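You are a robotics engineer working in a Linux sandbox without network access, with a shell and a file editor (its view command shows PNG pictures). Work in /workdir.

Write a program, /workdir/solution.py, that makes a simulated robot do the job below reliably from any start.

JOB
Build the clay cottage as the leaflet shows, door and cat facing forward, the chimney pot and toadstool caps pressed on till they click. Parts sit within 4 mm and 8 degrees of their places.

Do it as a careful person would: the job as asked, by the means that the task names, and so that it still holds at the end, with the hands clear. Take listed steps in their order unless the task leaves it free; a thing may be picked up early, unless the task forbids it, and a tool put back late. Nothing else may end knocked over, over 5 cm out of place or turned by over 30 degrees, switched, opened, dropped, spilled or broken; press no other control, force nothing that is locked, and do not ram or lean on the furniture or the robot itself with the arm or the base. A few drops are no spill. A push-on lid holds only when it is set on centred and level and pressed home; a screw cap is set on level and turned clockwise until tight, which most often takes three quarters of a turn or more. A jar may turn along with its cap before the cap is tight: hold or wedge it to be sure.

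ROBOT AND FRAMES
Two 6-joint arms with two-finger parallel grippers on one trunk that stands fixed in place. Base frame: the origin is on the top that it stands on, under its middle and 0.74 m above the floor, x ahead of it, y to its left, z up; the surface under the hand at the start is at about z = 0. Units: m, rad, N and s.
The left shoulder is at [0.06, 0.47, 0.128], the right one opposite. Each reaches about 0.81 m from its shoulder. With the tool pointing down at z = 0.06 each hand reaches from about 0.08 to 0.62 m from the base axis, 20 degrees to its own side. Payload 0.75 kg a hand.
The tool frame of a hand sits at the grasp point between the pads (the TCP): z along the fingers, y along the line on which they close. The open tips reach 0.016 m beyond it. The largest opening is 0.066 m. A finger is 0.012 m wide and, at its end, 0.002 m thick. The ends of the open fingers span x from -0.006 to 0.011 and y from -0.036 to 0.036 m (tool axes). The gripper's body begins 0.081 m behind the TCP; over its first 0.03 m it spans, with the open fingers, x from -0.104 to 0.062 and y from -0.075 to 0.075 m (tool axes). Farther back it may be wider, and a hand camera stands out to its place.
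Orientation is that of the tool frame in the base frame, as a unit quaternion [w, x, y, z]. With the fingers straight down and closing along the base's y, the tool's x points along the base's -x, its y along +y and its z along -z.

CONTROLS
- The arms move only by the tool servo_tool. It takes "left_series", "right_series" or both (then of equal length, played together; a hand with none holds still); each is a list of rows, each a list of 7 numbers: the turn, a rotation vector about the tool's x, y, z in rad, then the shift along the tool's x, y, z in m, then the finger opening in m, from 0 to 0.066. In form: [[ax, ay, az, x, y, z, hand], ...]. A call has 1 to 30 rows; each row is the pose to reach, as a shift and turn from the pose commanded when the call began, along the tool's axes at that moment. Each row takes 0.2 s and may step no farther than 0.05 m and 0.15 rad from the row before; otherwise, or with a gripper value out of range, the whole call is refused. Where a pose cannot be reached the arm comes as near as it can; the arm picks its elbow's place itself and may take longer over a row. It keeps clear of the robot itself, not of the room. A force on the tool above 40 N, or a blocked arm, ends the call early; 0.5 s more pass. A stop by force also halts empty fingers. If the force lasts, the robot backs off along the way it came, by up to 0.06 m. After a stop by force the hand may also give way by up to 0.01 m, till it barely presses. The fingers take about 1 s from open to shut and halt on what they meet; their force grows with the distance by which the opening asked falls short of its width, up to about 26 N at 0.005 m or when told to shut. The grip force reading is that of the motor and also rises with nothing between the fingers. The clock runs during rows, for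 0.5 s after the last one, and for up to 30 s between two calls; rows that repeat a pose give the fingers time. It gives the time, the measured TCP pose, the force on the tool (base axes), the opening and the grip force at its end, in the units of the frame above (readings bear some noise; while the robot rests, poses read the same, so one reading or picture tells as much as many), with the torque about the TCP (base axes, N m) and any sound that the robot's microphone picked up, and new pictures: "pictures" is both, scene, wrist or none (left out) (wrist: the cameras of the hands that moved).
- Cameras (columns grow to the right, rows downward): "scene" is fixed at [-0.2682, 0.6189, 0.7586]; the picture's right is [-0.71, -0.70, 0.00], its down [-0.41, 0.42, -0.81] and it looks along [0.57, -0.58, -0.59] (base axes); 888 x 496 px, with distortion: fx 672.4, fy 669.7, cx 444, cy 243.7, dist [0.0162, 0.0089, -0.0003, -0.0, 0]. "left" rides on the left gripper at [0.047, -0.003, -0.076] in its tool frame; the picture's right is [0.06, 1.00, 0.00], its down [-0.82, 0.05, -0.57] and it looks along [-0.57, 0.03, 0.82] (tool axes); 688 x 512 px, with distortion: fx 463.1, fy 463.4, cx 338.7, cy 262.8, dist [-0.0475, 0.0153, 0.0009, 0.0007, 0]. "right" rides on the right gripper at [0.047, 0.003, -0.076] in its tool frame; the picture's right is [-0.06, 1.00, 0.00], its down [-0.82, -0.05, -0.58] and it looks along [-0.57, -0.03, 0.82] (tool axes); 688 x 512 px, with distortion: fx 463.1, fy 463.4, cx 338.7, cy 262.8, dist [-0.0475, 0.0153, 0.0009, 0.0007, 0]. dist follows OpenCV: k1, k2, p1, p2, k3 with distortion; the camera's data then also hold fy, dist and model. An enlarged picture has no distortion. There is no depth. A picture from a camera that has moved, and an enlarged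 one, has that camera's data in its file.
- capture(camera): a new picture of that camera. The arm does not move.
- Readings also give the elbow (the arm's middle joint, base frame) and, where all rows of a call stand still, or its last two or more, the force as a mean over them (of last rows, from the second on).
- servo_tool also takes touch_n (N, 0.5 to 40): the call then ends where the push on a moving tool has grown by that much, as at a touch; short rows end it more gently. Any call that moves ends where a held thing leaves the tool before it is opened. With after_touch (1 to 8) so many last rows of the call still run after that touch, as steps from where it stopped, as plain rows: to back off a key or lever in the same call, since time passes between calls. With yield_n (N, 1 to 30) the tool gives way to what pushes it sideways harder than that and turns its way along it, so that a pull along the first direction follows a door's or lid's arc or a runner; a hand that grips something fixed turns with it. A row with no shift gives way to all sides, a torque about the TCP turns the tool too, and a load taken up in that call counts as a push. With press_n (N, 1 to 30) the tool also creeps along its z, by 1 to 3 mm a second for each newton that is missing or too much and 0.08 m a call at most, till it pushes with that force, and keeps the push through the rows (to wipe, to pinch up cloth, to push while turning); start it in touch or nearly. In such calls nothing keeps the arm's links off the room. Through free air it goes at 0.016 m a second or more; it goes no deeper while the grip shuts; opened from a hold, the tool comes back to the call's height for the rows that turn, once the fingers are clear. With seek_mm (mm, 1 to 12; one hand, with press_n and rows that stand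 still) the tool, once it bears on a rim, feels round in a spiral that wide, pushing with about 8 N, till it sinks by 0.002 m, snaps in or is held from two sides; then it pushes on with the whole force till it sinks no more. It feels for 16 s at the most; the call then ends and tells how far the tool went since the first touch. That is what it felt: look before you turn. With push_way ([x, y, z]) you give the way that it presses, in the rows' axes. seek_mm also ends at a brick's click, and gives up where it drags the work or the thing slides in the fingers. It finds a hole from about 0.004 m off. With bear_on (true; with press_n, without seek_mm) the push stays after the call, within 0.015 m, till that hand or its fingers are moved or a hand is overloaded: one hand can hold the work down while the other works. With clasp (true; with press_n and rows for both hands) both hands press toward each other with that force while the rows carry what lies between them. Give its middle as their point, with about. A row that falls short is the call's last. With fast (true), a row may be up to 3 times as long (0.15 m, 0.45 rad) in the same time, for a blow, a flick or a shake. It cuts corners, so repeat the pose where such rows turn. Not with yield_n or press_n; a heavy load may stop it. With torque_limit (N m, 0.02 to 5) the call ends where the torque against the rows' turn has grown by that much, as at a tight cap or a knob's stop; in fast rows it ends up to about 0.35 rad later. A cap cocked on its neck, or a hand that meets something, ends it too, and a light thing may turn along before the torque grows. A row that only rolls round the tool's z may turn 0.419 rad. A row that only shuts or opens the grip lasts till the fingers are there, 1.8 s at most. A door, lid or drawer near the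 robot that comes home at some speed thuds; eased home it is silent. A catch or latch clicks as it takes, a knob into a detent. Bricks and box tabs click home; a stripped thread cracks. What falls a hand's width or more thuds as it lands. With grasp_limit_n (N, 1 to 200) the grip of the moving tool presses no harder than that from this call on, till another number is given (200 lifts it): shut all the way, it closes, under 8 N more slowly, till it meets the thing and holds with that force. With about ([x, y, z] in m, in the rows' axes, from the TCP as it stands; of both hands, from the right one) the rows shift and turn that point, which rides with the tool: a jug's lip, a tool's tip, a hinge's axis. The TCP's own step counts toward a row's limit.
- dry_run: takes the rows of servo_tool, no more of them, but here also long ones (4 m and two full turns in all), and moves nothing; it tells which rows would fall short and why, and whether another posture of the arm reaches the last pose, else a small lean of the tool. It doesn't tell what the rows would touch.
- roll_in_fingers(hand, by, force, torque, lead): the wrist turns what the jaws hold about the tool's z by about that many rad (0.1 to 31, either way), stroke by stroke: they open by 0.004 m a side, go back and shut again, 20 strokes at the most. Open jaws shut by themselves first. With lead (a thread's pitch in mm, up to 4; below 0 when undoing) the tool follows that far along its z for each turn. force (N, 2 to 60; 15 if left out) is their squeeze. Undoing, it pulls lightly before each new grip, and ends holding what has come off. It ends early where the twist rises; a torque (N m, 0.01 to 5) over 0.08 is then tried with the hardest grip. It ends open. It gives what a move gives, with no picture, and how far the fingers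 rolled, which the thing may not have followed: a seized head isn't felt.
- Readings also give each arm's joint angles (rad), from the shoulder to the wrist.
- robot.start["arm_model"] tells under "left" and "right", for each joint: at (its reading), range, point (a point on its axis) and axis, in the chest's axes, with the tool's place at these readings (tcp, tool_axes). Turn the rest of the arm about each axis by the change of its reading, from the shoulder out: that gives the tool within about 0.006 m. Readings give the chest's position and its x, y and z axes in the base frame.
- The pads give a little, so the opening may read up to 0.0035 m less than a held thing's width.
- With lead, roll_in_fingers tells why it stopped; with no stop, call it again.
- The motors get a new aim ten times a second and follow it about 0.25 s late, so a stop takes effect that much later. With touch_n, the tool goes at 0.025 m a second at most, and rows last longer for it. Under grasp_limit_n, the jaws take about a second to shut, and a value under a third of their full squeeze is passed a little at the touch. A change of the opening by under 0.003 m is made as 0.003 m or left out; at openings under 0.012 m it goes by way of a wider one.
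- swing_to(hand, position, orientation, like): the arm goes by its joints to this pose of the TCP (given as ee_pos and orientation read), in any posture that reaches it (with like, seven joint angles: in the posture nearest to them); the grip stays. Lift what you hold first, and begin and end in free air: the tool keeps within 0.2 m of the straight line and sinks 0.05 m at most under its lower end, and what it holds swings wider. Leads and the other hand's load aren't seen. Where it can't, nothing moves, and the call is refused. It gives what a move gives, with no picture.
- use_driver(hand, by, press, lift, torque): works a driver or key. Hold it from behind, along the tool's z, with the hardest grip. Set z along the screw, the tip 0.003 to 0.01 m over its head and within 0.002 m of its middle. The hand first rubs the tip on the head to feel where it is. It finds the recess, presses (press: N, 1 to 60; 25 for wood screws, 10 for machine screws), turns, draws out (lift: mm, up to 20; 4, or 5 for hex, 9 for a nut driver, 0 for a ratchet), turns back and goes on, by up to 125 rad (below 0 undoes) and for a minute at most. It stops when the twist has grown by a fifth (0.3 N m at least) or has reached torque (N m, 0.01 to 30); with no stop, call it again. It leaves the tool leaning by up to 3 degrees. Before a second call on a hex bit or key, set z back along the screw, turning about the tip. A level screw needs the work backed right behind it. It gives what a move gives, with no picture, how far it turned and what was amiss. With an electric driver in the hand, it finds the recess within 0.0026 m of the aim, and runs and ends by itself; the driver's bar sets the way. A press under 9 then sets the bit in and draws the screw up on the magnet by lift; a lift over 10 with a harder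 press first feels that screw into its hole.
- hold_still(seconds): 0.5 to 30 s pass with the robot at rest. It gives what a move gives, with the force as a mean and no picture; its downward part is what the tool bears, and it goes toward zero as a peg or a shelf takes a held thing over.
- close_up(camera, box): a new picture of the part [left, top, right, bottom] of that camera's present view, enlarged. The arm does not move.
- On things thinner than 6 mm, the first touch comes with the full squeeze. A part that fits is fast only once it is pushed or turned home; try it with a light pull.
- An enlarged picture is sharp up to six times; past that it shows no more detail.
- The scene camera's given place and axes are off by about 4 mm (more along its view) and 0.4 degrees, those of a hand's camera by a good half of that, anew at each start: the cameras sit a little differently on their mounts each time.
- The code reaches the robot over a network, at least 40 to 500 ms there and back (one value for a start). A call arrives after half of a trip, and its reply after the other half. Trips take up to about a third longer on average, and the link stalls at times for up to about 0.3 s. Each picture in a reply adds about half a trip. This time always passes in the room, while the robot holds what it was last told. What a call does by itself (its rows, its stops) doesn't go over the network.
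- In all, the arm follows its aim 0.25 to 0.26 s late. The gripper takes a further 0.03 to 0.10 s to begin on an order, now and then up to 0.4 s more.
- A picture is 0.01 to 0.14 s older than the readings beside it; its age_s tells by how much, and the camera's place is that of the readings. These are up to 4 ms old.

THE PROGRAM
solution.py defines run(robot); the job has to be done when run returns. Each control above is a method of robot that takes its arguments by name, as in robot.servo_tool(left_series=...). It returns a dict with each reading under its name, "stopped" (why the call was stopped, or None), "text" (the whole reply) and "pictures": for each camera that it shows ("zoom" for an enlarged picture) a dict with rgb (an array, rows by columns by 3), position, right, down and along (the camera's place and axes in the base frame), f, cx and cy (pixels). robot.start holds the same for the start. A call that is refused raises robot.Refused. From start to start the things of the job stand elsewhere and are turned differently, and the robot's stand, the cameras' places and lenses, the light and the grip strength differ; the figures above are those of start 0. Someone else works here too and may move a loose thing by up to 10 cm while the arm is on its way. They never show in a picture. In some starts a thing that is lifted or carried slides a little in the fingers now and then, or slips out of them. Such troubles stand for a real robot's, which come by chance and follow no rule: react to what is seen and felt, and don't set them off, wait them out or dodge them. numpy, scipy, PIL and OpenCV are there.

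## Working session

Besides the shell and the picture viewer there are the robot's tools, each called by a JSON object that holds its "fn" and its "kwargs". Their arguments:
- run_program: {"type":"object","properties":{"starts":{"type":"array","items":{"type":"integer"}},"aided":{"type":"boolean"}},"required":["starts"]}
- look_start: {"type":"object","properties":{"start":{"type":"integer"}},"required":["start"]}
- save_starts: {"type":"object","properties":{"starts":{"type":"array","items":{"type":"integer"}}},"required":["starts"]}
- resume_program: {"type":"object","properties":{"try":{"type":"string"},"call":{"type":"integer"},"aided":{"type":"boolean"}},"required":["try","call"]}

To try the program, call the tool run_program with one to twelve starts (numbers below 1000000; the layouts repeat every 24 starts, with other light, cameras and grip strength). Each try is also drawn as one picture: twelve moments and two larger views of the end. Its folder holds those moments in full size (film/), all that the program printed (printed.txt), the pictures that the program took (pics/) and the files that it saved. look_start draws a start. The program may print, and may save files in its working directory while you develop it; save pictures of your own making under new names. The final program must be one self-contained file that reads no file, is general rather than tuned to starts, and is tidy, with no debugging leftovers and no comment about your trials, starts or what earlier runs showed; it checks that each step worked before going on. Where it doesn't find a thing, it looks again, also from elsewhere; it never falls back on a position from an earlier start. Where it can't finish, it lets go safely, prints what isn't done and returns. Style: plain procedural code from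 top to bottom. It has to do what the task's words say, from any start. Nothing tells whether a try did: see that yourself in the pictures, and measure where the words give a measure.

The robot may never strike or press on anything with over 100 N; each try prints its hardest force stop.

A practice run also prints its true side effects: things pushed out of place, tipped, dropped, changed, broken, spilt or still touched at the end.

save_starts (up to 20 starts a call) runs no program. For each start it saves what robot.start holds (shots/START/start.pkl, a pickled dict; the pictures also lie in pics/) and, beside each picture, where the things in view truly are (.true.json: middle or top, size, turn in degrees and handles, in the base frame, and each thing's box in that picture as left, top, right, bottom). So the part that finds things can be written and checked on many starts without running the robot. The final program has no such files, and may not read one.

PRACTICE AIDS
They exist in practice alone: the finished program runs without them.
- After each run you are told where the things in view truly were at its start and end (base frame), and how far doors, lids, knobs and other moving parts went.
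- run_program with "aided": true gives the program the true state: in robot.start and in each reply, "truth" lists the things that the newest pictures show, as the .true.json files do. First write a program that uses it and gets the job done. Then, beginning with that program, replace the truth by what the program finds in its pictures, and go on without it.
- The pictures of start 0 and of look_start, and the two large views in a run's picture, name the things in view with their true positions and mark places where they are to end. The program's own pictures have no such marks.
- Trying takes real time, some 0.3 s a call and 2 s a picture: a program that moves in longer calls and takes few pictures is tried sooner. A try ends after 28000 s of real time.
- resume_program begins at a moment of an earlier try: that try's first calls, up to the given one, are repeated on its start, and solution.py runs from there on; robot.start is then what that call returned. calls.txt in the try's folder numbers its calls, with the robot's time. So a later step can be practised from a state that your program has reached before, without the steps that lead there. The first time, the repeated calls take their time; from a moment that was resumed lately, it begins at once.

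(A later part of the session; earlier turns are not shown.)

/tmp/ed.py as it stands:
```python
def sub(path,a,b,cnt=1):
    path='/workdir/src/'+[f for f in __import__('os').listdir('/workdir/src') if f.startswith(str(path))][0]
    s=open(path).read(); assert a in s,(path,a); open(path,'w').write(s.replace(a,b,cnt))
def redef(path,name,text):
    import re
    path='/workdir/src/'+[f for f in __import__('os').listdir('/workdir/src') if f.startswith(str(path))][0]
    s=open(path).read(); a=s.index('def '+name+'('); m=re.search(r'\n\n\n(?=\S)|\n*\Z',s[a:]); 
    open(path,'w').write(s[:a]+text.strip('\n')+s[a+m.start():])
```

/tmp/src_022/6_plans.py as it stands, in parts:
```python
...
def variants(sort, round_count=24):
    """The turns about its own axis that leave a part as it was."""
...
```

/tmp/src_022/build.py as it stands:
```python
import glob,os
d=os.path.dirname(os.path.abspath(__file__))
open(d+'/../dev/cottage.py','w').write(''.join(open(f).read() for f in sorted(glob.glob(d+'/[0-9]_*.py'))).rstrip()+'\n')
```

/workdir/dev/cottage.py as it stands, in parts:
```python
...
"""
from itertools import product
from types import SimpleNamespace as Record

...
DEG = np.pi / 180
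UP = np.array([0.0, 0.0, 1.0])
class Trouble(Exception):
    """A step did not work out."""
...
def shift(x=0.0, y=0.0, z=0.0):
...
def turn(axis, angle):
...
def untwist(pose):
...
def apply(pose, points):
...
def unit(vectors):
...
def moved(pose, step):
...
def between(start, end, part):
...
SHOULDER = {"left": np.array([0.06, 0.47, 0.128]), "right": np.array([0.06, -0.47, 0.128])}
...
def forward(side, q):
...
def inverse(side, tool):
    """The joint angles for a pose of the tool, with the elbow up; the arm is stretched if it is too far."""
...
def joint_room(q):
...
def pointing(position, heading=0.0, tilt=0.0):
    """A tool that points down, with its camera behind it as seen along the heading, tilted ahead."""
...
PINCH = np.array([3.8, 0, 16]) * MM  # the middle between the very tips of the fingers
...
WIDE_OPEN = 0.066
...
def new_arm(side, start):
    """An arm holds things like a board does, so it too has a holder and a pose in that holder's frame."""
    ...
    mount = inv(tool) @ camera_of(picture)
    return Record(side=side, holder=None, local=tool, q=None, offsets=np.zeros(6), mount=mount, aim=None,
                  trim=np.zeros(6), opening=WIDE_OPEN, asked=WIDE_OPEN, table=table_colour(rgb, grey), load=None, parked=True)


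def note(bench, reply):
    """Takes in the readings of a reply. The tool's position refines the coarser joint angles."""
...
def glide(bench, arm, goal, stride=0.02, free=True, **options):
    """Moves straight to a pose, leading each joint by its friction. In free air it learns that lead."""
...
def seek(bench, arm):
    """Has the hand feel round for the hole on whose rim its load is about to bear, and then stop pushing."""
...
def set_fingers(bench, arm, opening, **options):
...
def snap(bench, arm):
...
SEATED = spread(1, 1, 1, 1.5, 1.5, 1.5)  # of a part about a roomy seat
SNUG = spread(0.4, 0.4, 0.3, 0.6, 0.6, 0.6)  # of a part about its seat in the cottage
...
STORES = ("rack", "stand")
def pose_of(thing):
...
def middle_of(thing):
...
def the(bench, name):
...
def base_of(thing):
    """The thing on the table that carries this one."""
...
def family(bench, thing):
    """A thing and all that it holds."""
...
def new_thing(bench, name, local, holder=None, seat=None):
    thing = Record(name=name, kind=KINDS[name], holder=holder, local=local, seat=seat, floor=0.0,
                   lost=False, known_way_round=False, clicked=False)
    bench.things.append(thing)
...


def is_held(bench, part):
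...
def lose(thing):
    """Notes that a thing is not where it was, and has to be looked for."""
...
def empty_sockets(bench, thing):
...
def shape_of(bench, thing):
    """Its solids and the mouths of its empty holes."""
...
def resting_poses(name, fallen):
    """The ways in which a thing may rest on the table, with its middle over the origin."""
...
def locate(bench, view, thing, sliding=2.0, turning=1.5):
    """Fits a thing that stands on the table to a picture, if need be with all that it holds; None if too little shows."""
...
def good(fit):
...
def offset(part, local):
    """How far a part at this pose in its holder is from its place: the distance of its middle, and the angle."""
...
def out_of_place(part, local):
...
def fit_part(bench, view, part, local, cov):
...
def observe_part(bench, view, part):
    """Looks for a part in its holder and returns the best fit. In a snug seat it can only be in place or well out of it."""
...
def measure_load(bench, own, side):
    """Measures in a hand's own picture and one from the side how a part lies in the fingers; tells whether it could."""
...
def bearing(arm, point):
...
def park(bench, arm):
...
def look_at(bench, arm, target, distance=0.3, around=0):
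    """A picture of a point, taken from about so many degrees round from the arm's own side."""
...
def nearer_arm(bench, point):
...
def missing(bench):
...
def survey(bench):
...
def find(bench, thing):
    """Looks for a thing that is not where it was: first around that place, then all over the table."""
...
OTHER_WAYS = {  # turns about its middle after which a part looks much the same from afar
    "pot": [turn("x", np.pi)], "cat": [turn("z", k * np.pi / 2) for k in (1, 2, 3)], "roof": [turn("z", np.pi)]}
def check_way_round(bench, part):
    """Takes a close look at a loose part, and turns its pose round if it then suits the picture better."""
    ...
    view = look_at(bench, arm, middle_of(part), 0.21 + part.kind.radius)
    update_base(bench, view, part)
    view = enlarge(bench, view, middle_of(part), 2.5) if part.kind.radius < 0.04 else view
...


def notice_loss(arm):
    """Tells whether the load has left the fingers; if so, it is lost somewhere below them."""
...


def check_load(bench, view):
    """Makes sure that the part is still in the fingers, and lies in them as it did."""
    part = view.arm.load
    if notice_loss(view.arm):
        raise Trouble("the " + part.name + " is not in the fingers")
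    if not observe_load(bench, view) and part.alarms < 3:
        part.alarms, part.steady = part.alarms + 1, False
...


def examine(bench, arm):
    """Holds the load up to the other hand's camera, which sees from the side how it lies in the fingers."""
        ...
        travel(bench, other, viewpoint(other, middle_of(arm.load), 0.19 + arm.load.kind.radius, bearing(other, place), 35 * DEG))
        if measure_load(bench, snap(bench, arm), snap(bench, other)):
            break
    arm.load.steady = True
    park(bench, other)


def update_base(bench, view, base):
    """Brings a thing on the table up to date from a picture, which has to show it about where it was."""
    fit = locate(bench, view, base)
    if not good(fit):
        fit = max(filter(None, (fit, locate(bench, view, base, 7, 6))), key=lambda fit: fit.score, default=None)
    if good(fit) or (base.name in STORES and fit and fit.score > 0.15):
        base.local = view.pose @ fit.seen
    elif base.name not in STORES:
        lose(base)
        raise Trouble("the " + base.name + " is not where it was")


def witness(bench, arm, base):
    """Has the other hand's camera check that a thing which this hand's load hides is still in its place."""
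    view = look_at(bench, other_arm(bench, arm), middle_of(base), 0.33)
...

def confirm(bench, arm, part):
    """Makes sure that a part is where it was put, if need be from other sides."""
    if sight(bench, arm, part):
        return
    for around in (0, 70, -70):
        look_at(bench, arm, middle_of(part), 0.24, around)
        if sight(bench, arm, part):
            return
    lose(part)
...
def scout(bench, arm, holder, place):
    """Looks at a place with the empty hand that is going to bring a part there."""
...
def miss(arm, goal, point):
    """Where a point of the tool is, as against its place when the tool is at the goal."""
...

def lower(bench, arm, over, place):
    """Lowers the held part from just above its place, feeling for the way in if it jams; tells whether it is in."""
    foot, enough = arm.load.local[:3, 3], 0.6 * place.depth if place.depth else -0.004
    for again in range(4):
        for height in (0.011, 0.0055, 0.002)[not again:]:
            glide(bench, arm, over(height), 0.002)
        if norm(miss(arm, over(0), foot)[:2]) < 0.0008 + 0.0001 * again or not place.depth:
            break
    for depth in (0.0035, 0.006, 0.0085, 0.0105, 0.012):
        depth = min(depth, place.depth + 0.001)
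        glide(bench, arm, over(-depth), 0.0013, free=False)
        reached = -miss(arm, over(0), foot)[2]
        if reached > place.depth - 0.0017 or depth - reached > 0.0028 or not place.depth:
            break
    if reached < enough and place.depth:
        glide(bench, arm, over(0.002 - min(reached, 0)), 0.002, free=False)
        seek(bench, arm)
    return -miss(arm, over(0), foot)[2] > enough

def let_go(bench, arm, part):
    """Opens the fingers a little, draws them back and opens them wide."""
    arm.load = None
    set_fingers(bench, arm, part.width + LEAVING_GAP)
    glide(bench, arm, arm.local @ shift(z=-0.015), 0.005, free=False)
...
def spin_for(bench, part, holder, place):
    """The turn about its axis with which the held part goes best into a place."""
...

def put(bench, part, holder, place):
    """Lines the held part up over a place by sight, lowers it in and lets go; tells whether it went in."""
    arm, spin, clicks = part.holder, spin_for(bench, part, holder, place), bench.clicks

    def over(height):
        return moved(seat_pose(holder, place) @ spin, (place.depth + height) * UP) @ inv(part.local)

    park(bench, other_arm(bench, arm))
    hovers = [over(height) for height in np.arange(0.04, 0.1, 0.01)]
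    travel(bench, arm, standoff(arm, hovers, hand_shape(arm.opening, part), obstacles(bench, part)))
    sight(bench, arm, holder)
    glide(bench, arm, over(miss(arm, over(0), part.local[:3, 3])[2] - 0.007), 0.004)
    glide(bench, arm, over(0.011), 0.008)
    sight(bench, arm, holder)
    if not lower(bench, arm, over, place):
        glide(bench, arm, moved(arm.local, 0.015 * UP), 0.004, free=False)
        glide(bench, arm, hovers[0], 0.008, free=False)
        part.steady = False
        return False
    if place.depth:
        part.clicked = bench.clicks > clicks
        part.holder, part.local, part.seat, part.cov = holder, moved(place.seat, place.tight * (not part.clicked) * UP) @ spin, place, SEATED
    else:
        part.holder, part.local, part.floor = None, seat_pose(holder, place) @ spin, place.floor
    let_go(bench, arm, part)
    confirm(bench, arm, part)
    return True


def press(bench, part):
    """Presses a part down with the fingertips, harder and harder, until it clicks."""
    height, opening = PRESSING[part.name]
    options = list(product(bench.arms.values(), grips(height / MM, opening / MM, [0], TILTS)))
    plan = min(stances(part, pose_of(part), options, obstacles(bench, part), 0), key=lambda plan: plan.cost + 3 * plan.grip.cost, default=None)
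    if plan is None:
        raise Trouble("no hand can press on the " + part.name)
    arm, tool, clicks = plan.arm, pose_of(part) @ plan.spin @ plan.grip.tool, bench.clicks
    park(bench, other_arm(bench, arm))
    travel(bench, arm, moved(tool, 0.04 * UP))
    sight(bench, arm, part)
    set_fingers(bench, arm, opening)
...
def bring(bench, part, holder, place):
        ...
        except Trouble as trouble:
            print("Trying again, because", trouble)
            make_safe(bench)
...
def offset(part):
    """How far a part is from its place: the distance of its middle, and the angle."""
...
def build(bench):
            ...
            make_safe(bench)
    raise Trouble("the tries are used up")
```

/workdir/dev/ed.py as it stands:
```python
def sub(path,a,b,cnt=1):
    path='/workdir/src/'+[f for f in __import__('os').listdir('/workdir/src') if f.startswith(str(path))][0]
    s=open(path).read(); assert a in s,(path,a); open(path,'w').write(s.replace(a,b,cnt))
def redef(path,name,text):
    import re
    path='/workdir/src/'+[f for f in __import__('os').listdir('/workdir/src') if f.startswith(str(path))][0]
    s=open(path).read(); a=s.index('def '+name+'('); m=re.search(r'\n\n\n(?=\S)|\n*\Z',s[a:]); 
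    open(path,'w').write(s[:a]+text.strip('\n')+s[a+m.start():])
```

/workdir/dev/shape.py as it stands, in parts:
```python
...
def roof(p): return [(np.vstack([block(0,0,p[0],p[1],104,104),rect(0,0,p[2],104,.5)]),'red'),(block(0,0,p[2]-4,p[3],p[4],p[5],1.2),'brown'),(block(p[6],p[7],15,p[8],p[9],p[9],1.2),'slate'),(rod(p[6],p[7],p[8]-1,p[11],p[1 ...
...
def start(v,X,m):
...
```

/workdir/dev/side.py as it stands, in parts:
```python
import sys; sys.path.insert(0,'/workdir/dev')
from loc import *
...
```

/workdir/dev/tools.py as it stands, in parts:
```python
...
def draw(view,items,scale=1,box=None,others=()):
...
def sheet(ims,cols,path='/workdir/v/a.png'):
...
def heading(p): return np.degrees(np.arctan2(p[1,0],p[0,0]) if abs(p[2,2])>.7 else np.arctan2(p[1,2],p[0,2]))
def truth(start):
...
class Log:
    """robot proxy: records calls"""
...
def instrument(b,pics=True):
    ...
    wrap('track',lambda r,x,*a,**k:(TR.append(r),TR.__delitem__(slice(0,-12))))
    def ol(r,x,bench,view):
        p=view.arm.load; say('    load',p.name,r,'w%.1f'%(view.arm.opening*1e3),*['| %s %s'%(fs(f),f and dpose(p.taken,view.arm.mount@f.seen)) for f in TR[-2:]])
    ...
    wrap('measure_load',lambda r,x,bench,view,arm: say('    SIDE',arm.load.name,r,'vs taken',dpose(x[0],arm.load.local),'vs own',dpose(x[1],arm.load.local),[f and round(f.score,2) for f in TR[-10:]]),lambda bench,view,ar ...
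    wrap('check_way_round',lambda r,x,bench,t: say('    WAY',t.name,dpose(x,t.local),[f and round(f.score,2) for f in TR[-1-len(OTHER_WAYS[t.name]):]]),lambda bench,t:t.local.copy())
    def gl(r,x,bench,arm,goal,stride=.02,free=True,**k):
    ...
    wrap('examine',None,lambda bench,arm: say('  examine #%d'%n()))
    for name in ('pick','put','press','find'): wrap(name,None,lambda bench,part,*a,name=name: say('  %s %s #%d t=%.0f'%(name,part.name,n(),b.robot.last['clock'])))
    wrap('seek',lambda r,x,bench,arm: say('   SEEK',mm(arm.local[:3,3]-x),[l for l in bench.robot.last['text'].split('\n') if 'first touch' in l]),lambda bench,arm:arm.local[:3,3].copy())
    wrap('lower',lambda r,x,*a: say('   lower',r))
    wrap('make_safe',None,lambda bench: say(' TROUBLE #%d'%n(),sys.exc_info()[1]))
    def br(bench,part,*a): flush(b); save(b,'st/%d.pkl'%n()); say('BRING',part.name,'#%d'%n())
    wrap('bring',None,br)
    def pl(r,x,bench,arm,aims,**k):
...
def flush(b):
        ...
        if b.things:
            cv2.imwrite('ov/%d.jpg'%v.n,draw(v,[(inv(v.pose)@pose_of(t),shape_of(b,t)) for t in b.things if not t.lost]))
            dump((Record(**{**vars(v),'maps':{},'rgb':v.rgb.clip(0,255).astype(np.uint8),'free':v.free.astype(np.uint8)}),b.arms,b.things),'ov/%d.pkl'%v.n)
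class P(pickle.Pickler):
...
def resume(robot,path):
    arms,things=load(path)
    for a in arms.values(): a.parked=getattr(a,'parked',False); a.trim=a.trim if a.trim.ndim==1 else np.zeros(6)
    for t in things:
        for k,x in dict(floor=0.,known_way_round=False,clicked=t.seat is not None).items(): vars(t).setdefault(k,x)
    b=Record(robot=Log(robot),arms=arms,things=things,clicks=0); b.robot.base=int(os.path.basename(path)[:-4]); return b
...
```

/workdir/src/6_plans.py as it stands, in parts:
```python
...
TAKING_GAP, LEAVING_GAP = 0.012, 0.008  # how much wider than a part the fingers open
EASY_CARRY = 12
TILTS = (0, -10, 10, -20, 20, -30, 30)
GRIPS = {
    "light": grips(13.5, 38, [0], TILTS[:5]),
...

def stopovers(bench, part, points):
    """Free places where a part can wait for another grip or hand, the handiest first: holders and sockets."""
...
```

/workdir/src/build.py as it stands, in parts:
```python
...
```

View /workdir/v/a.png

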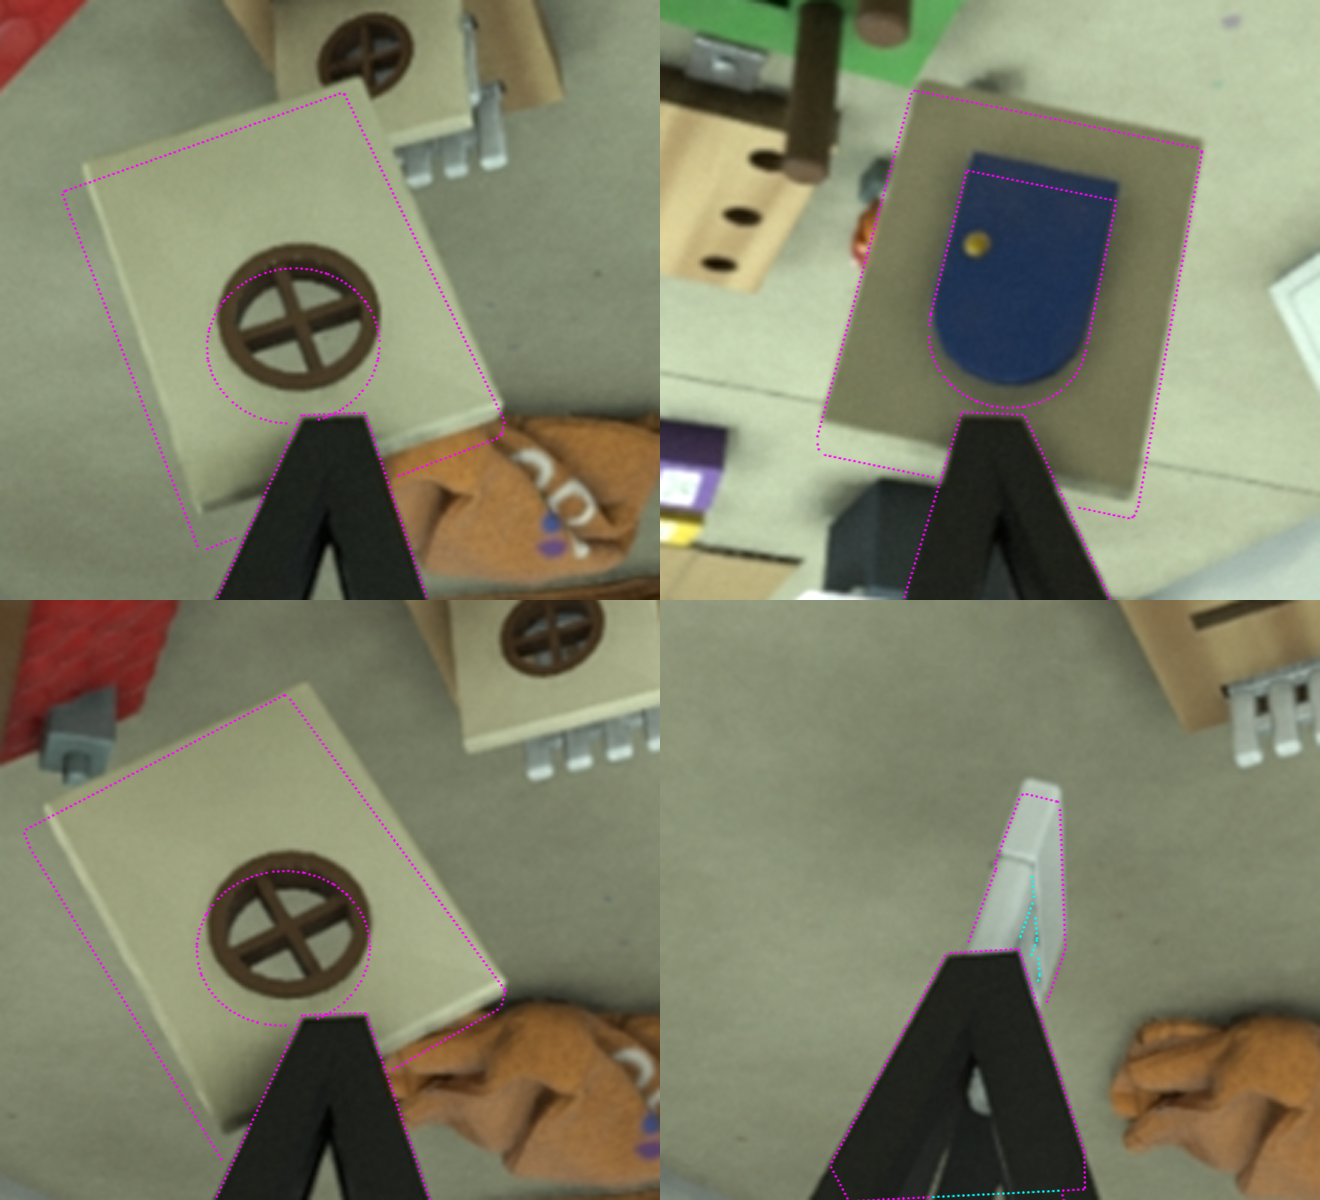

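```bash
cd /workdir
cat > /tmp/e.py <<'E'
import sys; sys.path.insert(0,'/workdir/dev')
from ed import *
redef(7,'update_base','''
def update_base(bench, view, base):
    """Brings a thing on the table up to date from a picture, in which it has to show about where it was."""
    fit = locate(bench, view, base)
    if not good(fit):
        fit = max(filter(None, (fit, locate(bench, view, base, 7, 6))), key=lambda fit: fit.score, default=None)
    if good(fit) or (base.name in STORES and fit and fit.score > 0.15):
        base.local = view.pose @ fit.seen
    elif fit is None and view.arm.load and base.name == "lawn":
        witness(bench, view.arm, base)
    elif base.name not in STORES:
        lose(base)
        raise Trouble("the " + base.name + " is not where it was")
''')
redef(7,'sight','''
def sight(bench, view, thing):
    """Brings the hand's load, a thing and what carries that thing up to date; tells whether the thing showed."""
    arm = view.arm
    if arm.load:
        check_load(bench, view)
    if thing is None:
        return True
    base = base_of(thing)
    if arm.load and arm.load.name == "roof":
        if base.name == "lawn":
            witness(bench, arm, base)
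        return True
    update_base(bench, view, base)
    if thing.name == "pot" and thing.holder:
        observe_part(bench, view, thing.holder)
    return thing is base or good(observe_part(bench, view, thing))
''')
redef(7,'confirm','''
def confirm(bench, arm, part):
    """Makes sure that a part is where it was put, if need be from other sides."""
    if not sight(bench, snap(bench, arm), part):
        if not any(sight(bench, look_at(bench, arm, middle_of(part), 0.24, around), part) for around in (0, 70, -70)):
            lose(part)
            raise Trouble("the " + part.name + " is not where it was put")
''')
redef(7,'pick','''
def grasp(bench, part, plan):
    """Looks at a part from close by and shuts the fingers on it."""
    arm, grip = plan.arm, plan.grip
    park(bench, other_arm(bench, arm))
    if arm.asked < WIDE_OPEN:
        set_fingers(bench, arm, WIDE_OPEN)
    planned = pose_of(part) @ plan.spin @ grip.tool
    travel(bench, arm, standoff(arm, [planned @ shift(z=-back) for back in np.arange(0.04, 0.12, 0.01)], hand_shape(WIDE_OPEN), obstacles(bench)))
    sight(bench, snap(bench, arm), part)
    spin = min(variants(part.kind, 360), key=lambda spin: norm((pose_of(part) @ spin @ grip.tool - planned)[:3, :3]))
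    tool = pose_of(part) @ spin @ grip.tool
    if norm(untwist(inv(planned) @ tool) / [0.012, 0.012, 0.012, 0.3, 0.3, 0.3]) > 1:
        raise Trouble("the " + part.name + " lies otherwise than expected")
    set_fingers(bench, arm, grip.width + TAKING_GAP)
    glide(bench, arm, tool @ shift(z=-0.028))
    for _ in range(3):
        glide(bench, arm, tool @ shift(z=-0.012), 0.008)
        glide(bench, arm, tool, 0.004)
        if norm(miss(arm, tool, PINCH)) < 0.0014:
            break
    if norm(miss(arm, tool, PINCH)) > 0.003:
        grip.cost += 3
        raise Trouble("something keeps the fingers from the " + part.name)
    set_fingers(bench, arm, 0)
    if abs(arm.opening + 0.001 - grip.width) > 0.003:
        grip.cost += 3
        lose(part)
        raise Trouble("the fingers have missed the " + part.name)
    part.local = part.taken = moved(inv(grip.tool), -(tool[:3, :3].T @ miss(arm, tool, PINCH)) * [1, 0, 1])
    part.holder, part.seat, part.width, part.steady, part.alarms, arm.load = arm, None, grip.width, True, 0, part


def pick(bench, part, plan):
    arm, depth = plan.arm, part.seat.depth if part.seat else 0
    grasp(bench, part, plan)
    glide(bench, arm, moved(arm.local, (depth + 0.008) * UP), 0.005, free=False)
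    glide(bench, arm, moved(arm.local, 0.025 * UP))
    sight(bench, snap(bench, arm), None)


def descend(bench, arm, over):
    """Takes the held part down to 11 mm over its place; it passes what stands round that place only if it is well in line."""
    foot = arm.load.local[:3, 3]
    top = miss(arm, over(0), foot)[2]
    for again in range(4):
        glide(bench, arm, over(top - 0.006), 0.004)
        if norm(miss(arm, over(0), foot)[:2]) < 0.0015 or again == 3:
            break
        glide(bench, arm, over(top + 0.002), 0.004)
    for height in [top - drop for drop in (0.016, 0.026) if top - drop > 0.03] + [0.011]:
        glide(bench, arm, over(height), 0.007)
        if miss(arm, over(height), foot)[2] > 0.0045:
            arm.load.steady = False
            raise Trouble("something is in the way of the " + arm.load.name)


def line_up(bench, arm, over, aside, tries):
    """Brings the held part to 2 mm over its place, anew while it is too far to the side."""
    foot = arm.load.local[:3, 3]
    for again in range(tries):
        if miss(arm, over(0), foot)[2] < 0.008:
            glide(bench, arm, moved(over(0.011), aside), 0.003, free=again > 0)
        for height in (0.0055, 0.002):
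            glide(bench, arm, moved(over(height), aside), 0.002)
        if norm(miss(arm, moved(over(0), aside), foot)[:2]) < 0.0008 + 0.0001 * again:
            break


def sink(bench, arm, over, aside, full):
    """Pushes the held part down step by step, until it is in by the full depth or jams."""
    for depth in np.minimum((0.0035, 0.006, 0.0085, 0.0105, 0.012), full + 0.001):
        glide(bench, arm, moved(over(-depth), aside), 0.0013, free=False)
        reached = -miss(arm, over(0), arm.load.local[:3, 3])[2]
        if reached > full - 0.0017 or depth - reached > 0.0028:
            break
''')
redef(7,'lower','''
def lower(bench, arm, over, place):
    """Lowers the held part into its place. If it jams it tries a little aside, then feels round. Tells whether it is in."""
    foot, aside, clicks = arm.load.local[:3, 3], np.zeros(3), bench.clicks
    for attempt in ("straight", "aside", "feeling"):
        if attempt == "feeling":
            glide(bench, arm, over(max(off[2], 0) + 0.002), 0.002, free=False)
            seek(bench, arm)
        else:
            line_up(bench, arm, over, aside, 4 if place.depth else 1)
            sink(bench, arm, over, aside, place.depth)
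        check_grip(arm)
        off = miss(arm, over(0), foot)
        if bench.clicks > clicks or not place.depth or (0.55 * place.depth < -off[2] < place.depth + place.tight + 0.004 and norm(off[:2]) < 0.008):
            return True
        aside = -0.0006 * unit(off * [1, 1, 0])
    return False
''')
redef(7,'notice_loss','''
def check_grip(arm):
    """Makes sure that the load is still between the fingers; if not, it is lost somewhere below them."""
    part = arm.load
    if arm.opening < part.width - 0.004:
        lose(part)
        arm.load = None
        raise Trouble("the " + part.name + " has left the fingers")
''')
sub(7,'''    if notice_loss(view.arm):
        raise Trouble("the " + part.name + " is not in the fingers")
''','''    check_grip(view.arm)
''')
sub(7,'''        if measure_load(bench, snap(bench, arm), snap(bench, other)):
            break
''','''        own, side_view = snap(bench, arm), snap(bench, other)
        check_grip(arm)
        if measure_load(bench, own, side_view):
            break
''')
sub(7,'''    """Opens the fingers a little, draws them back and opens them wide."""
    arm.load = None
''','''    """Opens the fingers a little, draws them back and opens them wide."""
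    arm.load = None
''')
redef(7,'put','''
def put(bench, part, holder, place):
    """Lines the held part up over a place by sight, lowers it in and lets go; tells whether it went in."""
    arm, spin, clicks = part.holder, spin_for(bench, part, holder, place), bench.clicks

    def over(height):
        return moved(seat_pose(holder, place) @ spin, (place.depth + height) * UP) @ inv(part.local)

    park(bench, other_arm(bench, arm))
    hovers = [over(height) for height in np.arange(0.04, 0.1, 0.01)]
    travel(bench, arm, standoff(arm, hovers, hand_shape(arm.opening, part), obstacles(bench, *family(bench, part))))
    sight(bench, snap(bench, arm), holder)
    descend(bench, arm, over)
    sight(bench, snap(bench, arm), holder)
    if not lower(bench, arm, over, place):
        glide(bench, arm, moved(arm.local, 0.015 * UP), 0.004, free=False)
        glide(bench, arm, hovers[0], 0.008, free=False)
        part.steady = False
        return False
    if place.depth:
        part.clicked = bench.clicks > clicks
        part.holder, part.local, part.seat = holder, moved(place.seat, place.tight * (not part.clicked) * UP) @ spin, place
    else:
        part.holder, part.local, part.floor = None, seat_pose(holder, place) @ spin, place.floor
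    let_go(bench, arm, part)
    confirm(bench, arm, part)
    return True


def centre_roof(bench, roof):
    """Lifts the roof by a little and sets it down in the middle of the house."""
    lawn, place = roof.holder, roof.seat
    options = stances(roof, pose_of(roof), list(product(bench.arms.values(), GRIPS["roof"])), obstacles(bench, roof), TAKING_GAP)
    if not options:
        raise Trouble("no hand can reach the roof")
    plan = min(options, key=lambda plan: plan.cost + plan.grip.cost)
    grasp(bench, roof, plan)
    arm, goal = plan.arm, seat_pose(lawn, place) @ inv(roof.local)
    glide(bench, arm, moved(arm.local, 0.003 * UP), 0.001, free=False)
    for _ in range(4):
        for height in (0.0045, 0.0015):
            glide(bench, arm, moved(goal, height * UP), 0.001)
        if norm(miss(arm, goal, PINCH)[:2]) < 0.0007:
            break
    glide(bench, arm, moved(goal, -0.0005 * UP), 0.001, free=False)
    roof.holder, roof.local, roof.seat = lawn, place.seat, place
    let_go(bench, arm, roof)
    confirm(bench, arm, roof)


def looks_home(bench, arm, part):
    """Tells from the side whether a part that was pressed has gone home."""
    view = look_at(bench, arm, middle_of(part), 0.22)
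    sight(bench, view, part.holder)
    raised, home = [fit_part(bench, view, part, moved(part.seat.seat, lift * UP), SNUG) for lift in (part.seat.tight, 0)]
    return good(home) and home.score > (raised.score if raised else 0) + 0.15
''')
sub(7,'''    sight(bench, arm, part)
    set_fingers(bench, arm, opening)''','''    if not sight(bench, snap(bench, arm), part):
        confirm(bench, arm, part)
        travel(bench, arm, moved(tool, 0.04 * UP))
    set_fingers(bench, arm, opening)''')
sub(7,'''    part.clicked = bench.clicks > clicks
    part.local, part.cov = moved(part.local, -part.seat.tight * part.clicked * UP), SEATED
''','''    part.clicked = bench.clicks > clicks or looks_home(bench, arm, part)
    part.local = moved(part.seat.seat, part.seat.tight * (not part.clicked) * UP)
''')
E
python3 /tmp/e.py; cat > src/8_job.py <<'E'
# ---------------------------------------------------------------- the job

# The leaflet's order, in three stages. The cottage is looked over after each.
STAGES = (("light", "log", "door", "wall"), ("roof", "pot"), ("stem", "cap", "cat", "fence"))
LEAFLET = sum(STAGES, ())


def make_safe(bench):
    """After a trouble: lifts the hands off the work, and opens those that are empty."""
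    for arm in bench.arms.values():
        if not arm.load and arm.asked == 0:
            set_fingers(bench, arm, arm.opening + TAKING_GAP)
        if arm.local[2, 3] < 0.17:
            glide(bench, arm, moved(arm.local, 0.045 * UP), 0.008, free=False)
        if not arm.load and arm.asked < WIDE_OPEN:
            set_fingers(bench, arm, WIDE_OPEN)


def carry(bench, part, holder, place):
    """Takes a part one step toward its place: there, or to a stopover."""
    if is_held(bench, part):
        check_grip(part.holder)
        if not part.steady:
            examine(bench, part.holder)
    elif part.name in OTHER_WAYS and part.holder is None and not part.known_way_round:
        check_way_round(bench, part)
    plan, store, stop = plan_step(bench, part, holder, place, part.misfits[-1] if len(part.misfits) > 3 else None)
    if not is_held(bench, part):
        if part.name == "roof" and stop is place:
            scout(bench, plan.arm, holder, place)
        pick(bench, part, plan)
    part.misfits.append(stop)
    if put(bench, part, store, stop):
        part.misfits = []


def open_places(bench, names):
    """The places of the cottage for such parts that still need work, in the leaflet's order, each with the part in it."""
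    cottage = family(bench, the(bench, "lawn"))
    places = [(holder, place, None) for holder in cottage for place in empty_sockets(bench, holder)]
    places += [(part.holder, part.seat, part) for part in cottage[1:] if out_of_place(part, part.local) or (part.seat.tight and not part.clicked)]
    return sorted([item for item in places if item[1].holds in names], key=lambda item: (LEAFLET.index(item[1].holds), item[2] is None))


def next_part(bench, name):
    parts = [thing for thing in bench.things if thing.name == name and base_of(thing).name != "lawn"]
    return min(parts, key=lambda part: (not is_held(bench, part), norm(middle_of(part) - SHOULDER["right"])))


def work(bench, names):
    """Does the next thing that these parts need. A part in the fingers comes first."""
    held = [arm.load for arm in bench.arms.values() if arm.load]
    for thing in bench.things:
        if thing.lost and thing.holder is None:
            find(bench, thing)
    for holder, place, part in open_places(bench, [held[0].name] if held else names)[:1]:
        if part is None:
            carry(bench, next_part(bench, place.holds), holder, place)
        elif not out_of_place(part, part.local):
            press(bench, part)
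        elif part.name == "roof":
            centre_roof(bench, part)
        else:
            carry(bench, part, holder, place)


def inspect(bench):
    """Looks the cottage over from two sides. A part that should show well and does not is looked for."""
    lawn = the(bench, "lawn")
    arm, parts = nearer_arm(bench, middle_of(lawn)), family(bench, lawn)[1:]
    park(bench, other_arm(bench, arm))
    fits, roofs = [], []
    for around in (-60, 60):
        view = look_at(bench, arm, middle_of(lawn) + 0.03 * UP, 0.3, around)
        update_base(bench, view, lawn)
        fits.append([observe_part(bench, view, part) for part in parts])
        roofs.append([part.local for part in parts if part.name == "roof"])
    for first, second in zip(*roofs):
        the(bench, "roof").local = between(first, second, 0.5)
    for part, views in zip(parts, zip(*fits)):
        if not any(map(good, views)) and any(fit and fit.share > 0.5 for fit in views):
            confirm(bench, arm, part)


def build(bench, names):
    """Works until a look at the cottage shows all these parts in place, and tries again after troubles."""
    troubles = 0
    for _ in range(80):
        try:
            if not open_places(bench, names):
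                inspect(bench)
                if not open_places(bench, names):
                    return
            work(bench, names)
        except Trouble as trouble:
            print("Trying again, because", trouble)
            troubles += 1
            if troubles > 30:
                break
            with suppress(Trouble):
                make_safe(bench)
    raise Trouble("the tries are used up")


def set_down(bench, arm):
    """Puts the hand's load down at a stopover or, failing that, on the nearest free spot of the table."""
    part, points = arm.load, obstacles(bench, arm.load)
    for store, stop in stopovers(bench, part, points)[:20]:
        with suppress(Trouble):
            if arm.load is None or put(bench, part, store, stop):
                return
    if arm.load:
        spot = min(free_spots(part, points), key=lambda spot: norm(spot - middle_of(part)))
        travel(bench, arm, pointing(spot + 0.12 * UP, bearing(arm, spot)))
        glide(bench, arm, moved(arm.local, -apply(pose_of(part), part.kind.points)[:, 2].min() * UP), 0.005, free=False)
        lose(part)
        let_go(bench, arm, part)


def clear_hands(bench):
    for arm in sorted(bench.arms.values(), key=lambda arm: arm.load is None):
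        with suppress(Trouble, bench.robot.Refused):
            make_safe(bench)
            if arm.load:
                set_down(bench, arm)
        with suppress(Trouble, bench.robot.Refused):
            park(bench, arm)


def run(robot):
    bench = Record(robot=robot, arms={side: new_arm(side, robot.start) for side in SHOULDER}, things=[], clicks=0)
    note(bench, robot.start)
    try:
        survey(bench)
        for stage in range(len(STAGES)):
            build(bench, sum(STAGES[:stage + 1], ()))
        print("The cottage is built.")
    except (Trouble, robot.Refused) as trouble:
        undone = [place.holds for _, place, _ in open_places(bench, LEAFLET)] if "lawn" not in missing(bench) else LEAFLET
        print("Stopping, because", trouble)
        print("Not done:", ", ".join(undone) or "the last check", "and what goes on them" * ("roof" in undone or "stem" in undone))
    clear_hands(bench)
E
cat > /tmp/e.py <<'E'
import sys; sys.path.insert(0,'/workdir/dev')
from ed import *
sub(1,'from itertools import product\n','from contextlib import suppress\nfrom itertools import product\n')
sub(5,'known_way_round=False, clicked=False)','known_way_round=False, clicked=False, misfits=[])')
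redef(6,'stopovers','''
def free_spots(part, points, spots=TABLE_SPOTS):
    """Some of these spots on which a part would stand clear of the points, those that both hands reach first."""
    needed, ranked, chosen = norm(part.kind.points[:, :2], axis=1).max() + 0.012, [], []
    for spot in spots:
        room = norm(points[(points[:, 2] > spot[2] + 0.005) & (points[:, 2] < 0.2), :2] - spot[:2], axis=1).min() - needed
        reach = max(norm(spot[:2] - shoulder[:2]) for shoulder in SHOULDER.values())
        ranked += [(reach - min(room, 0.03), spot)] if room > 0 else []
    for _, spot in sorted(ranked, key=lambda item: item[0]):
        if len(chosen) < 8 and all(norm(spot - other) > 0.035 for other in chosen):
            chosen.append(spot)
    return chosen


def stopovers(bench, part, points):
    """Free places where a part can wait for another grip or hand, the handiest first: holders and sockets."""
    rack, stops = the(bench, "rack"), []
    for store in (thing for thing in bench.things if thing.name in STORES):
        fitting = ("door", "wall") if part.name in ("door", "wall") else ("fence", "door", "wall") if part.name == "fence" else (part.name,)
        stops += [(store, place) for place in empty_sockets(bench, store) if place.holds in fitting]
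    if part.name in ("door", "wall", "fence", "log"):
        return stops
    on_rack = [apply(pose_of(rack), np.array([0, y, 0.016])) for y in (-0.08, -0.06, -0.04) if part.name == "roof"]
    for spot in free_spots(part, points, TABLE_SPOTS + on_rack):
        stops += [(None, Record(seat=moved(rest, spot), depth=0, tight=0, floor=spot[2])) for rest in resting_poses(part.name, False)]
    return stops
''')
sub(6,'''EASY_CARRY = 12
''','''EASY_CARRY = 12
TABLE_SPOTS = [np.array([x, y, 0]) for x in np.arange(0.10, 0.46, 0.015) for y in np.arange(-0.36, 0.14, 0.015)]
''')
E
python3 /tmp/e.py; python3 src/build.py; grep -n "rack, np\|seat_pose(holder, place)" src/6_plans.py | head
```

```text
85:def seat_pose(holder, place):
149:    direct = best_carry(part, taking, seat_pose(holder, place), points, LEAVING_GAP)
152:        leaving = stances(part, seat_pose(holder, place), options, points, LEAVING_GAP)
```

```bash
cd /workdir; cat > /tmp/e.py <<'E'
import sys; sys.path.insert(0,'/workdir/dev')
from ed import *
sub(8,'''        undone = [place.holds for _, place, _ in open_places(bench, LEAFLET)] if "lawn" not in missing(bench) else LEAFLET
        print("Stopping, because", trouble)
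        print("Not done:", ", ".join(undone) or "the last check", "and what goes on them" * ("roof" in undone or "stem" in undone))
''','''        undone = [part.name for part in bench.things if part.name in LEAFLET and not is_fitted(part)] + missing(bench)
        print("Stopping, because", trouble)
        print("Not done:", ", ".join(name for name in undone if name in LEAFLET) or "the last check")
''')
sub(8,'''if out_of_place(part, part.local) or (part.seat.tight and not part.clicked)]''','''if not is_fitted(part)]''')
sub(8,'''def open_places(''','''def is_fitted(part):
    return base_of(part) is not part and part.seat and base_of(part).name == "lawn" and not out_of_place(part, part.local) and (part.clicked or not part.seat.tight)


def open_places(''')
sub(8,'''    return base_of(part) is not part and part.seat and base_of(part).name == "lawn" and not out_of_place(part, part.local) and (part.clicked or not part.seat.tight)
''','''    in_cottage = part.seat is not None and base_of(part).name == "lawn"
    return in_cottage and not out_of_place(part, part.local) and (part.clicked or not part.seat.tight)
''')
sub(4,'return Record(side=side, holder=None,','return Record(name="hand", side=side, holder=None,')
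E
python3 /tmp/e.py; python3 src/build.py; python3 - <<'E'
s=open('/workdir/dev/tools.py').read()
a=s.index("    def ol(r,x,bench,view):"); b=s.index("    wrap('check_way_round'")
s=s[:a]+'''    FL=[]
    wrap('fit_load',lambda r,x,*a:(FL.append(r),FL.__delitem__(slice(0,-30))))
    def ol(r,x,bench,view):
        p=view.arm.load; say('    load',p.name,r,'w%.1f'%(view.arm.opening*1e3),*['| %.2f %s'%(f[0],dpose(p.taken,f[1])) for f in FL[x:]])
    wrap('observe_load',ol,lambda *a:FL.clear() or 0)
    wrap('measure_load',lambda r,x,bench,own,side: say('    SIDE',own.arm.load.name,r,dpose(x,own.arm.load.taken),[round(f[0],2) for f in FL[:1]+FL[-4:]]),lambda bench,own,side:FL.clear() or own.arm.load.taken.copy())
    wrap('inspect',lambda r,x,bench: say('  INSPECTED',[(p.name,round(offset(p,p.local)[0]*1e3,1),round(offset(p,p.local)[1]/DEG,1)) for p in family(bench,the(bench,'lawn'))[1:] if offset(p,p.local)[0]>1e-4]),lambda bench:say('  inspect #%d'%n()))
    wrap('survey',lambda r,x,bench: say('survey',[(t.name,mm(middle_of(t))[:2].round().tolist(),round(heading(t.local))) for t in b.things if t.holder is None]))
'''+s[b:]
s=s.replace("for name in ('pick','put','press','find')","for name in ('pick','put','press','find','centre_roof')")
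s=s.replace("""    wrap('make_safe',None,lambda bench: say(' TROUBLE #%d'%n(),sys.exc_info()[1]))
    def br(bench,part,*a): flush(b); save(b,'st/%d.pkl'%n()); say('BRING',part.name,'#%d'%n())
    wrap('bring',None,br)""","""    C.print=lambda *a: say(' TROUBLE #%d'%n(),*a[1:]) if a[0].startswith('Trying') else (say(*a),print(*a))
    def br(bench,names): flush(b); save(b,'st/%d.pkl'%n()); say('BRING',[p[1].holds for p in open_places(b,names)[:1]],'#%d'%n())
    wrap('work',None,br)""")
s=s.replace("""        for k,x in dict(floor=0.,known_way_round=False,clicked=t.seat is not None).items()""","""        for k,x in dict(floor=0.,known_way_round=False,clicked=t.seat is not None,misfits=[]).items()""")
s=s.replace("for a in arms.values(): a.parked=getattr(a,'parked',False); a.trim","for a in arms.values(): a.name='hand'; a.parked=getattr(a,'parked',False); a.trim")
s=s.replace("""            cv2.imwrite('ov/%d.jpg'%v.n,draw(v,[(inv(v.pose)@pose_of(t),shape_of(b,t)) for t in b.things if not t.lost]))
""","")
open('/workdir/dev/tools.py','w').write(s)
E
cat > dev/devrun.py <<'E'
import os; os.environ['OMP_NUM_THREADS']=os.environ['OPENBLAS_NUM_THREADS']='1'
import sys; sys.path.insert(0,'/workdir/dev')
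from tools import *
cv2.setNumThreads(1)
def go(robot,state=None,hook=None):
    R=Log(robot); B=[]; survey0=C.survey
    def sv(b):
        B.append(b)
        if state:
            old=resume(robot,state); b.arms,b.things=old.arms,old.things; R.base=old.robot.base; note(b,robot.start)
        C.survey=survey0; instrument(b)
        if hook: hook(b)
        if not state: C.survey(b)
    C.survey=sv
    if state: na=C.new_arm; C.new_arm=lambda side,start: Record(side=side,offsets=np.zeros(6))
    try: C.run(R)
    finally:
        flush(B[0]); pickle.dump(R.calls,open('calls.pkl','wb')); print('calls',len(R.calls),'clock',R.last['clock'])
E
cat > /tmp/s.py <<'E'
import sys; sys.path.insert(0,'/workdir/dev')
from tools import *
ims=[]
for f in sys.argv[1:]:
    b,v=loadview('/workdir/runs/%s/ov/%s.pkl'%tuple(f.split(':'))); v.arm.local=v.pose@inv(v.arm.mount)
    ims.append(draw(v,[(inv(v.pose)@pose_of(t),shape_of(b,t)) for t in b.things if not t.lost]))
sheet(ims,2)
E
cp /tmp/s.py dev/s.py
cat > dev/dry.py <<'E'
"""Planner test without the simulator."""
import os; os.environ['OMP_NUM_THREADS']=os.environ['OPENBLAS_NUM_THREADS']='1'
import sys; sys.path.insert(0,'/workdir/dev')
from tools import *
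st=pickle.load(open('/workdir/shots/0/start.pkl','rb'))
def world(s):
    b=Record(robot=Record(Refused=KeyError),arms={k:new_arm(k,st) for k in('left','right')},things=[],clicks=0); note(b,st)
    for a in b.arms.values(): a.aim=a.local
    T=truth(s); rnd=np.random.default_rng(s); g=lambda n:[t for t in T if t['name']==n]
    at=lambda t:shift(*t['centre'][:2])@turn('z',t['yaw']*DEG)
    new_thing(b,'lawn',at(g('cottage lawn')[0])); d=g('blue door wall')[0]['centre']
    for n,p in (('rack',shift(d[0],d[1]+.08575)),('stand',shift(d[0]+.005,d[1]-.372)@turn('z',np.pi))):
        t=new_thing(b,n,p)
        for pl in t.kind.sockets:
            if pl.holds: new_thing(b,pl.holds,pl.seat,t,pl)
    new_thing(b,'leaflet',shift(d[0]+.276,d[1]-.167))
    for n,k,c in (('cottage roof','roof',1),('battery tea light','light',1),('cat figure','cat',1),('toadstool stem','stem',2),('toadstool cap','cap',2),('chimney pot','pot',1)):
        L=[at(t) for t in g(n)]
        for i in range(c):
            if i<len(L): p=L[i]
            else: p=anywhere(b,rnd,.045)
            new_thing(b,k,p@resting_poses(k,False)[0] if k=='pot' else p).known_way_round=True
    return b
def anywhere(b,rnd,room,*ign):
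    pts=obstacles(b,*ign); pts=pts[pts[:,2]<.15]
    while 1:
        xy=rnd.uniform([.02,-.5],[.44,-.0])
        if norm(pts[:,:2]-xy,axis=1).min()>room and norm(xy-[.06,-.47])>.17: return shift(*xy)@turn('z',rnd.uniform(0,6.28))
def swing_(b,a,tool):
    a.q=inverse(a.side,tool); a.local=a.aim=forward(a.side,a.q)
    if norm(a.local-tool)>1e-3 or joint_room(a.q)<0: b.out.append('!unreach')
def glide_(b,a,goal,*x,**k): swing_(b,a,goal)
def fingers_(b,a,w,**k): a.asked=w; a.opening=w if w else b.w-.001
def play_(b,a,*x,**k): b.clicks+=1; return {}
C.swing=swing_; C.glide=glide_; C.set_fingers=fingers_; C.sight=lambda *a:True; C.play=play_; C.snap=lambda *a:None; C.update_base=lambda *a:None; C.observe_part=lambda *a:None
def ap(r,x,b,part,*a):
    b.w=r[0].grip.width; b.out.append('%s%s%d:%.0f%s'%(part.name,r[0].arm.side[0].upper(),round(np.degrees(np.arccos(-r[0].grip.tool[2,2]))),r[0].cost,'' if r[2] is a[1] else '>'+(r[1].name if r[1] else 'table')))
wrap('plan_step',ap)
def step(b,names):
    h,p,part=open_places(b,names)[0]
    try: C.work(b,names)
    except Trouble as e:
        b.out.append('FAIL(%s)'%e); part=part or C.next_part(b,p.holds); part.holder,part.local,part.seat,part.clicked=h,p.seat,p,True
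        for a in b.arms.values(): a.load=None; a.asked=WIDE_OPEN
if __name__=='__main__':
  for s in map(int,sys.argv[1:]):
    b=world(s); b.out=[]; t0=time.time()
    for k in range(3):
        names=sum(STAGES[:k+1],())
        while open_places(b,names) and len(b.out)<50: step(b,names)
        try: C.inspect(b)
        except Trouble as e: b.out.append('FAIL(%s)'%e)
    print(s,'%.0fs'%(time.time()-t0),' '.join(o for o in b.out if '>' in o or ':' not in o or int(o.split(':')[1])>7),flush=True)
E
(python3 dev/dry.py $(seq 0 11) > /tmp/l1 2>&1 & python3 dev/dry.py $(seq 12 23) > /tmp/l2 2>&1; wait); cat /tmp/l1 /tmp/l2
```

```text
Still running in the background as job /tmp/bash_jobs.1000/02e03ff87d22 (pid 5418).
```

```bash
cat /tmp/l1 /tmp/l2
```

```text
0 76s roofL10:2>table
1 71s lightR20:11 wallL0:2>rack wallL0:2>rack roofL0:2>table potR75:10 fenceL40:11
2 77s lightL20:11 wallL30:8 wallL0:2>rack potR75:12 fenceL0:2>rack
3 97s lightL0:2>table fenceR40:10 fenceL0:2>rack
4 96s lightL0:3>table wallL0:2>rack wallL0:2>rack roofL10:2>table potR75:12 fenceL0:2>rack
5 83s lightR0:8 wallL0:2>rack wallL0:2>rack wallL30:8 potR90:12 catR0:3>table
6 70s wallL30:11 wallL0:2>rack wallL0:2>rack roofL30:10 potR65:8 fenceL0:2>rack
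7 81s lightL20:11 wallL0:2>rack catR10:12 fenceL0:3>rack
8 89s lightL0:3>table potR75:9
9 91s wallL0:2>rack roofL20:10 potL110:23>table potR55:10 fenceL0:2>rack
12 69s lightL20:11 wallL0:2>rack
13 92s lightL0:3>table wallR30:10 wallL0:2>rack roofL10:2>table stemR20:9
14 119s lightL0:3>table potR90:15>table fenceL0:2>rack
15 76s lightL10:9 roofL0:2>table potR55:11 fenceL10:3>rack
16 95s lightL0:3>table wallR30:12 wallL0:2>rack roofL0:2>table catR10:3>table fenceL0:2>rack
17 87s lightL0:2>table wallR30:10 wallL0:2>rack potR55:9
18 86s wallR30:10 wallL0:2>rack potR90:14>table
19 75s lightR10:9 wallL0:2>rack catR10:5>table fenceL0:2>rack
20 78s wallR30:8 wallL0:2>rack roofL0:2>table
21 74s wallR30:10 wallL0:2>rack roofL20:3>table fenceR40:8
```

```bash
cd /workdir; sleep 200; tail -qn2 /tmp/l1 /tmp/l2; cat > solution.py <<'E'
import sys; sys.path.insert(0,'/workdir/dev')
import devrun
def run(robot): devrun.go(robot)
E
python3 -c "import solution"; df -h /workdir | tail -1; du -sh runs; free -m
```

```text
10 110s lightL0:3>table wallL0:2>rack wallL0:2>rack roofL30:12 potR65:9 catR0:3>table catR10:13 fenceL0:2>rack fenceL0:2>rack
11 100s lightL0:3>table wallL30:10 wallL0:2>rack wallL0:2>rack roofL0:2>table potR55:8 fenceL0:2>rack fenceL0:2>rack
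22 75s wallL0:2>rack potR55:9 FAIL(no hand can carry the fence to its place) fenceL0:2>rack
23 75s lightL20:11 wallL0:2>rack wallL0:2>rack fenceL10:3>rack
/dev/vda        252G  5.7G   76G   7% /
4.2G	runs
               total        used        free      shared  buff/cache   available
Mem:            3984         375        3456          13         387        3608
Swap:              0           0           0
```

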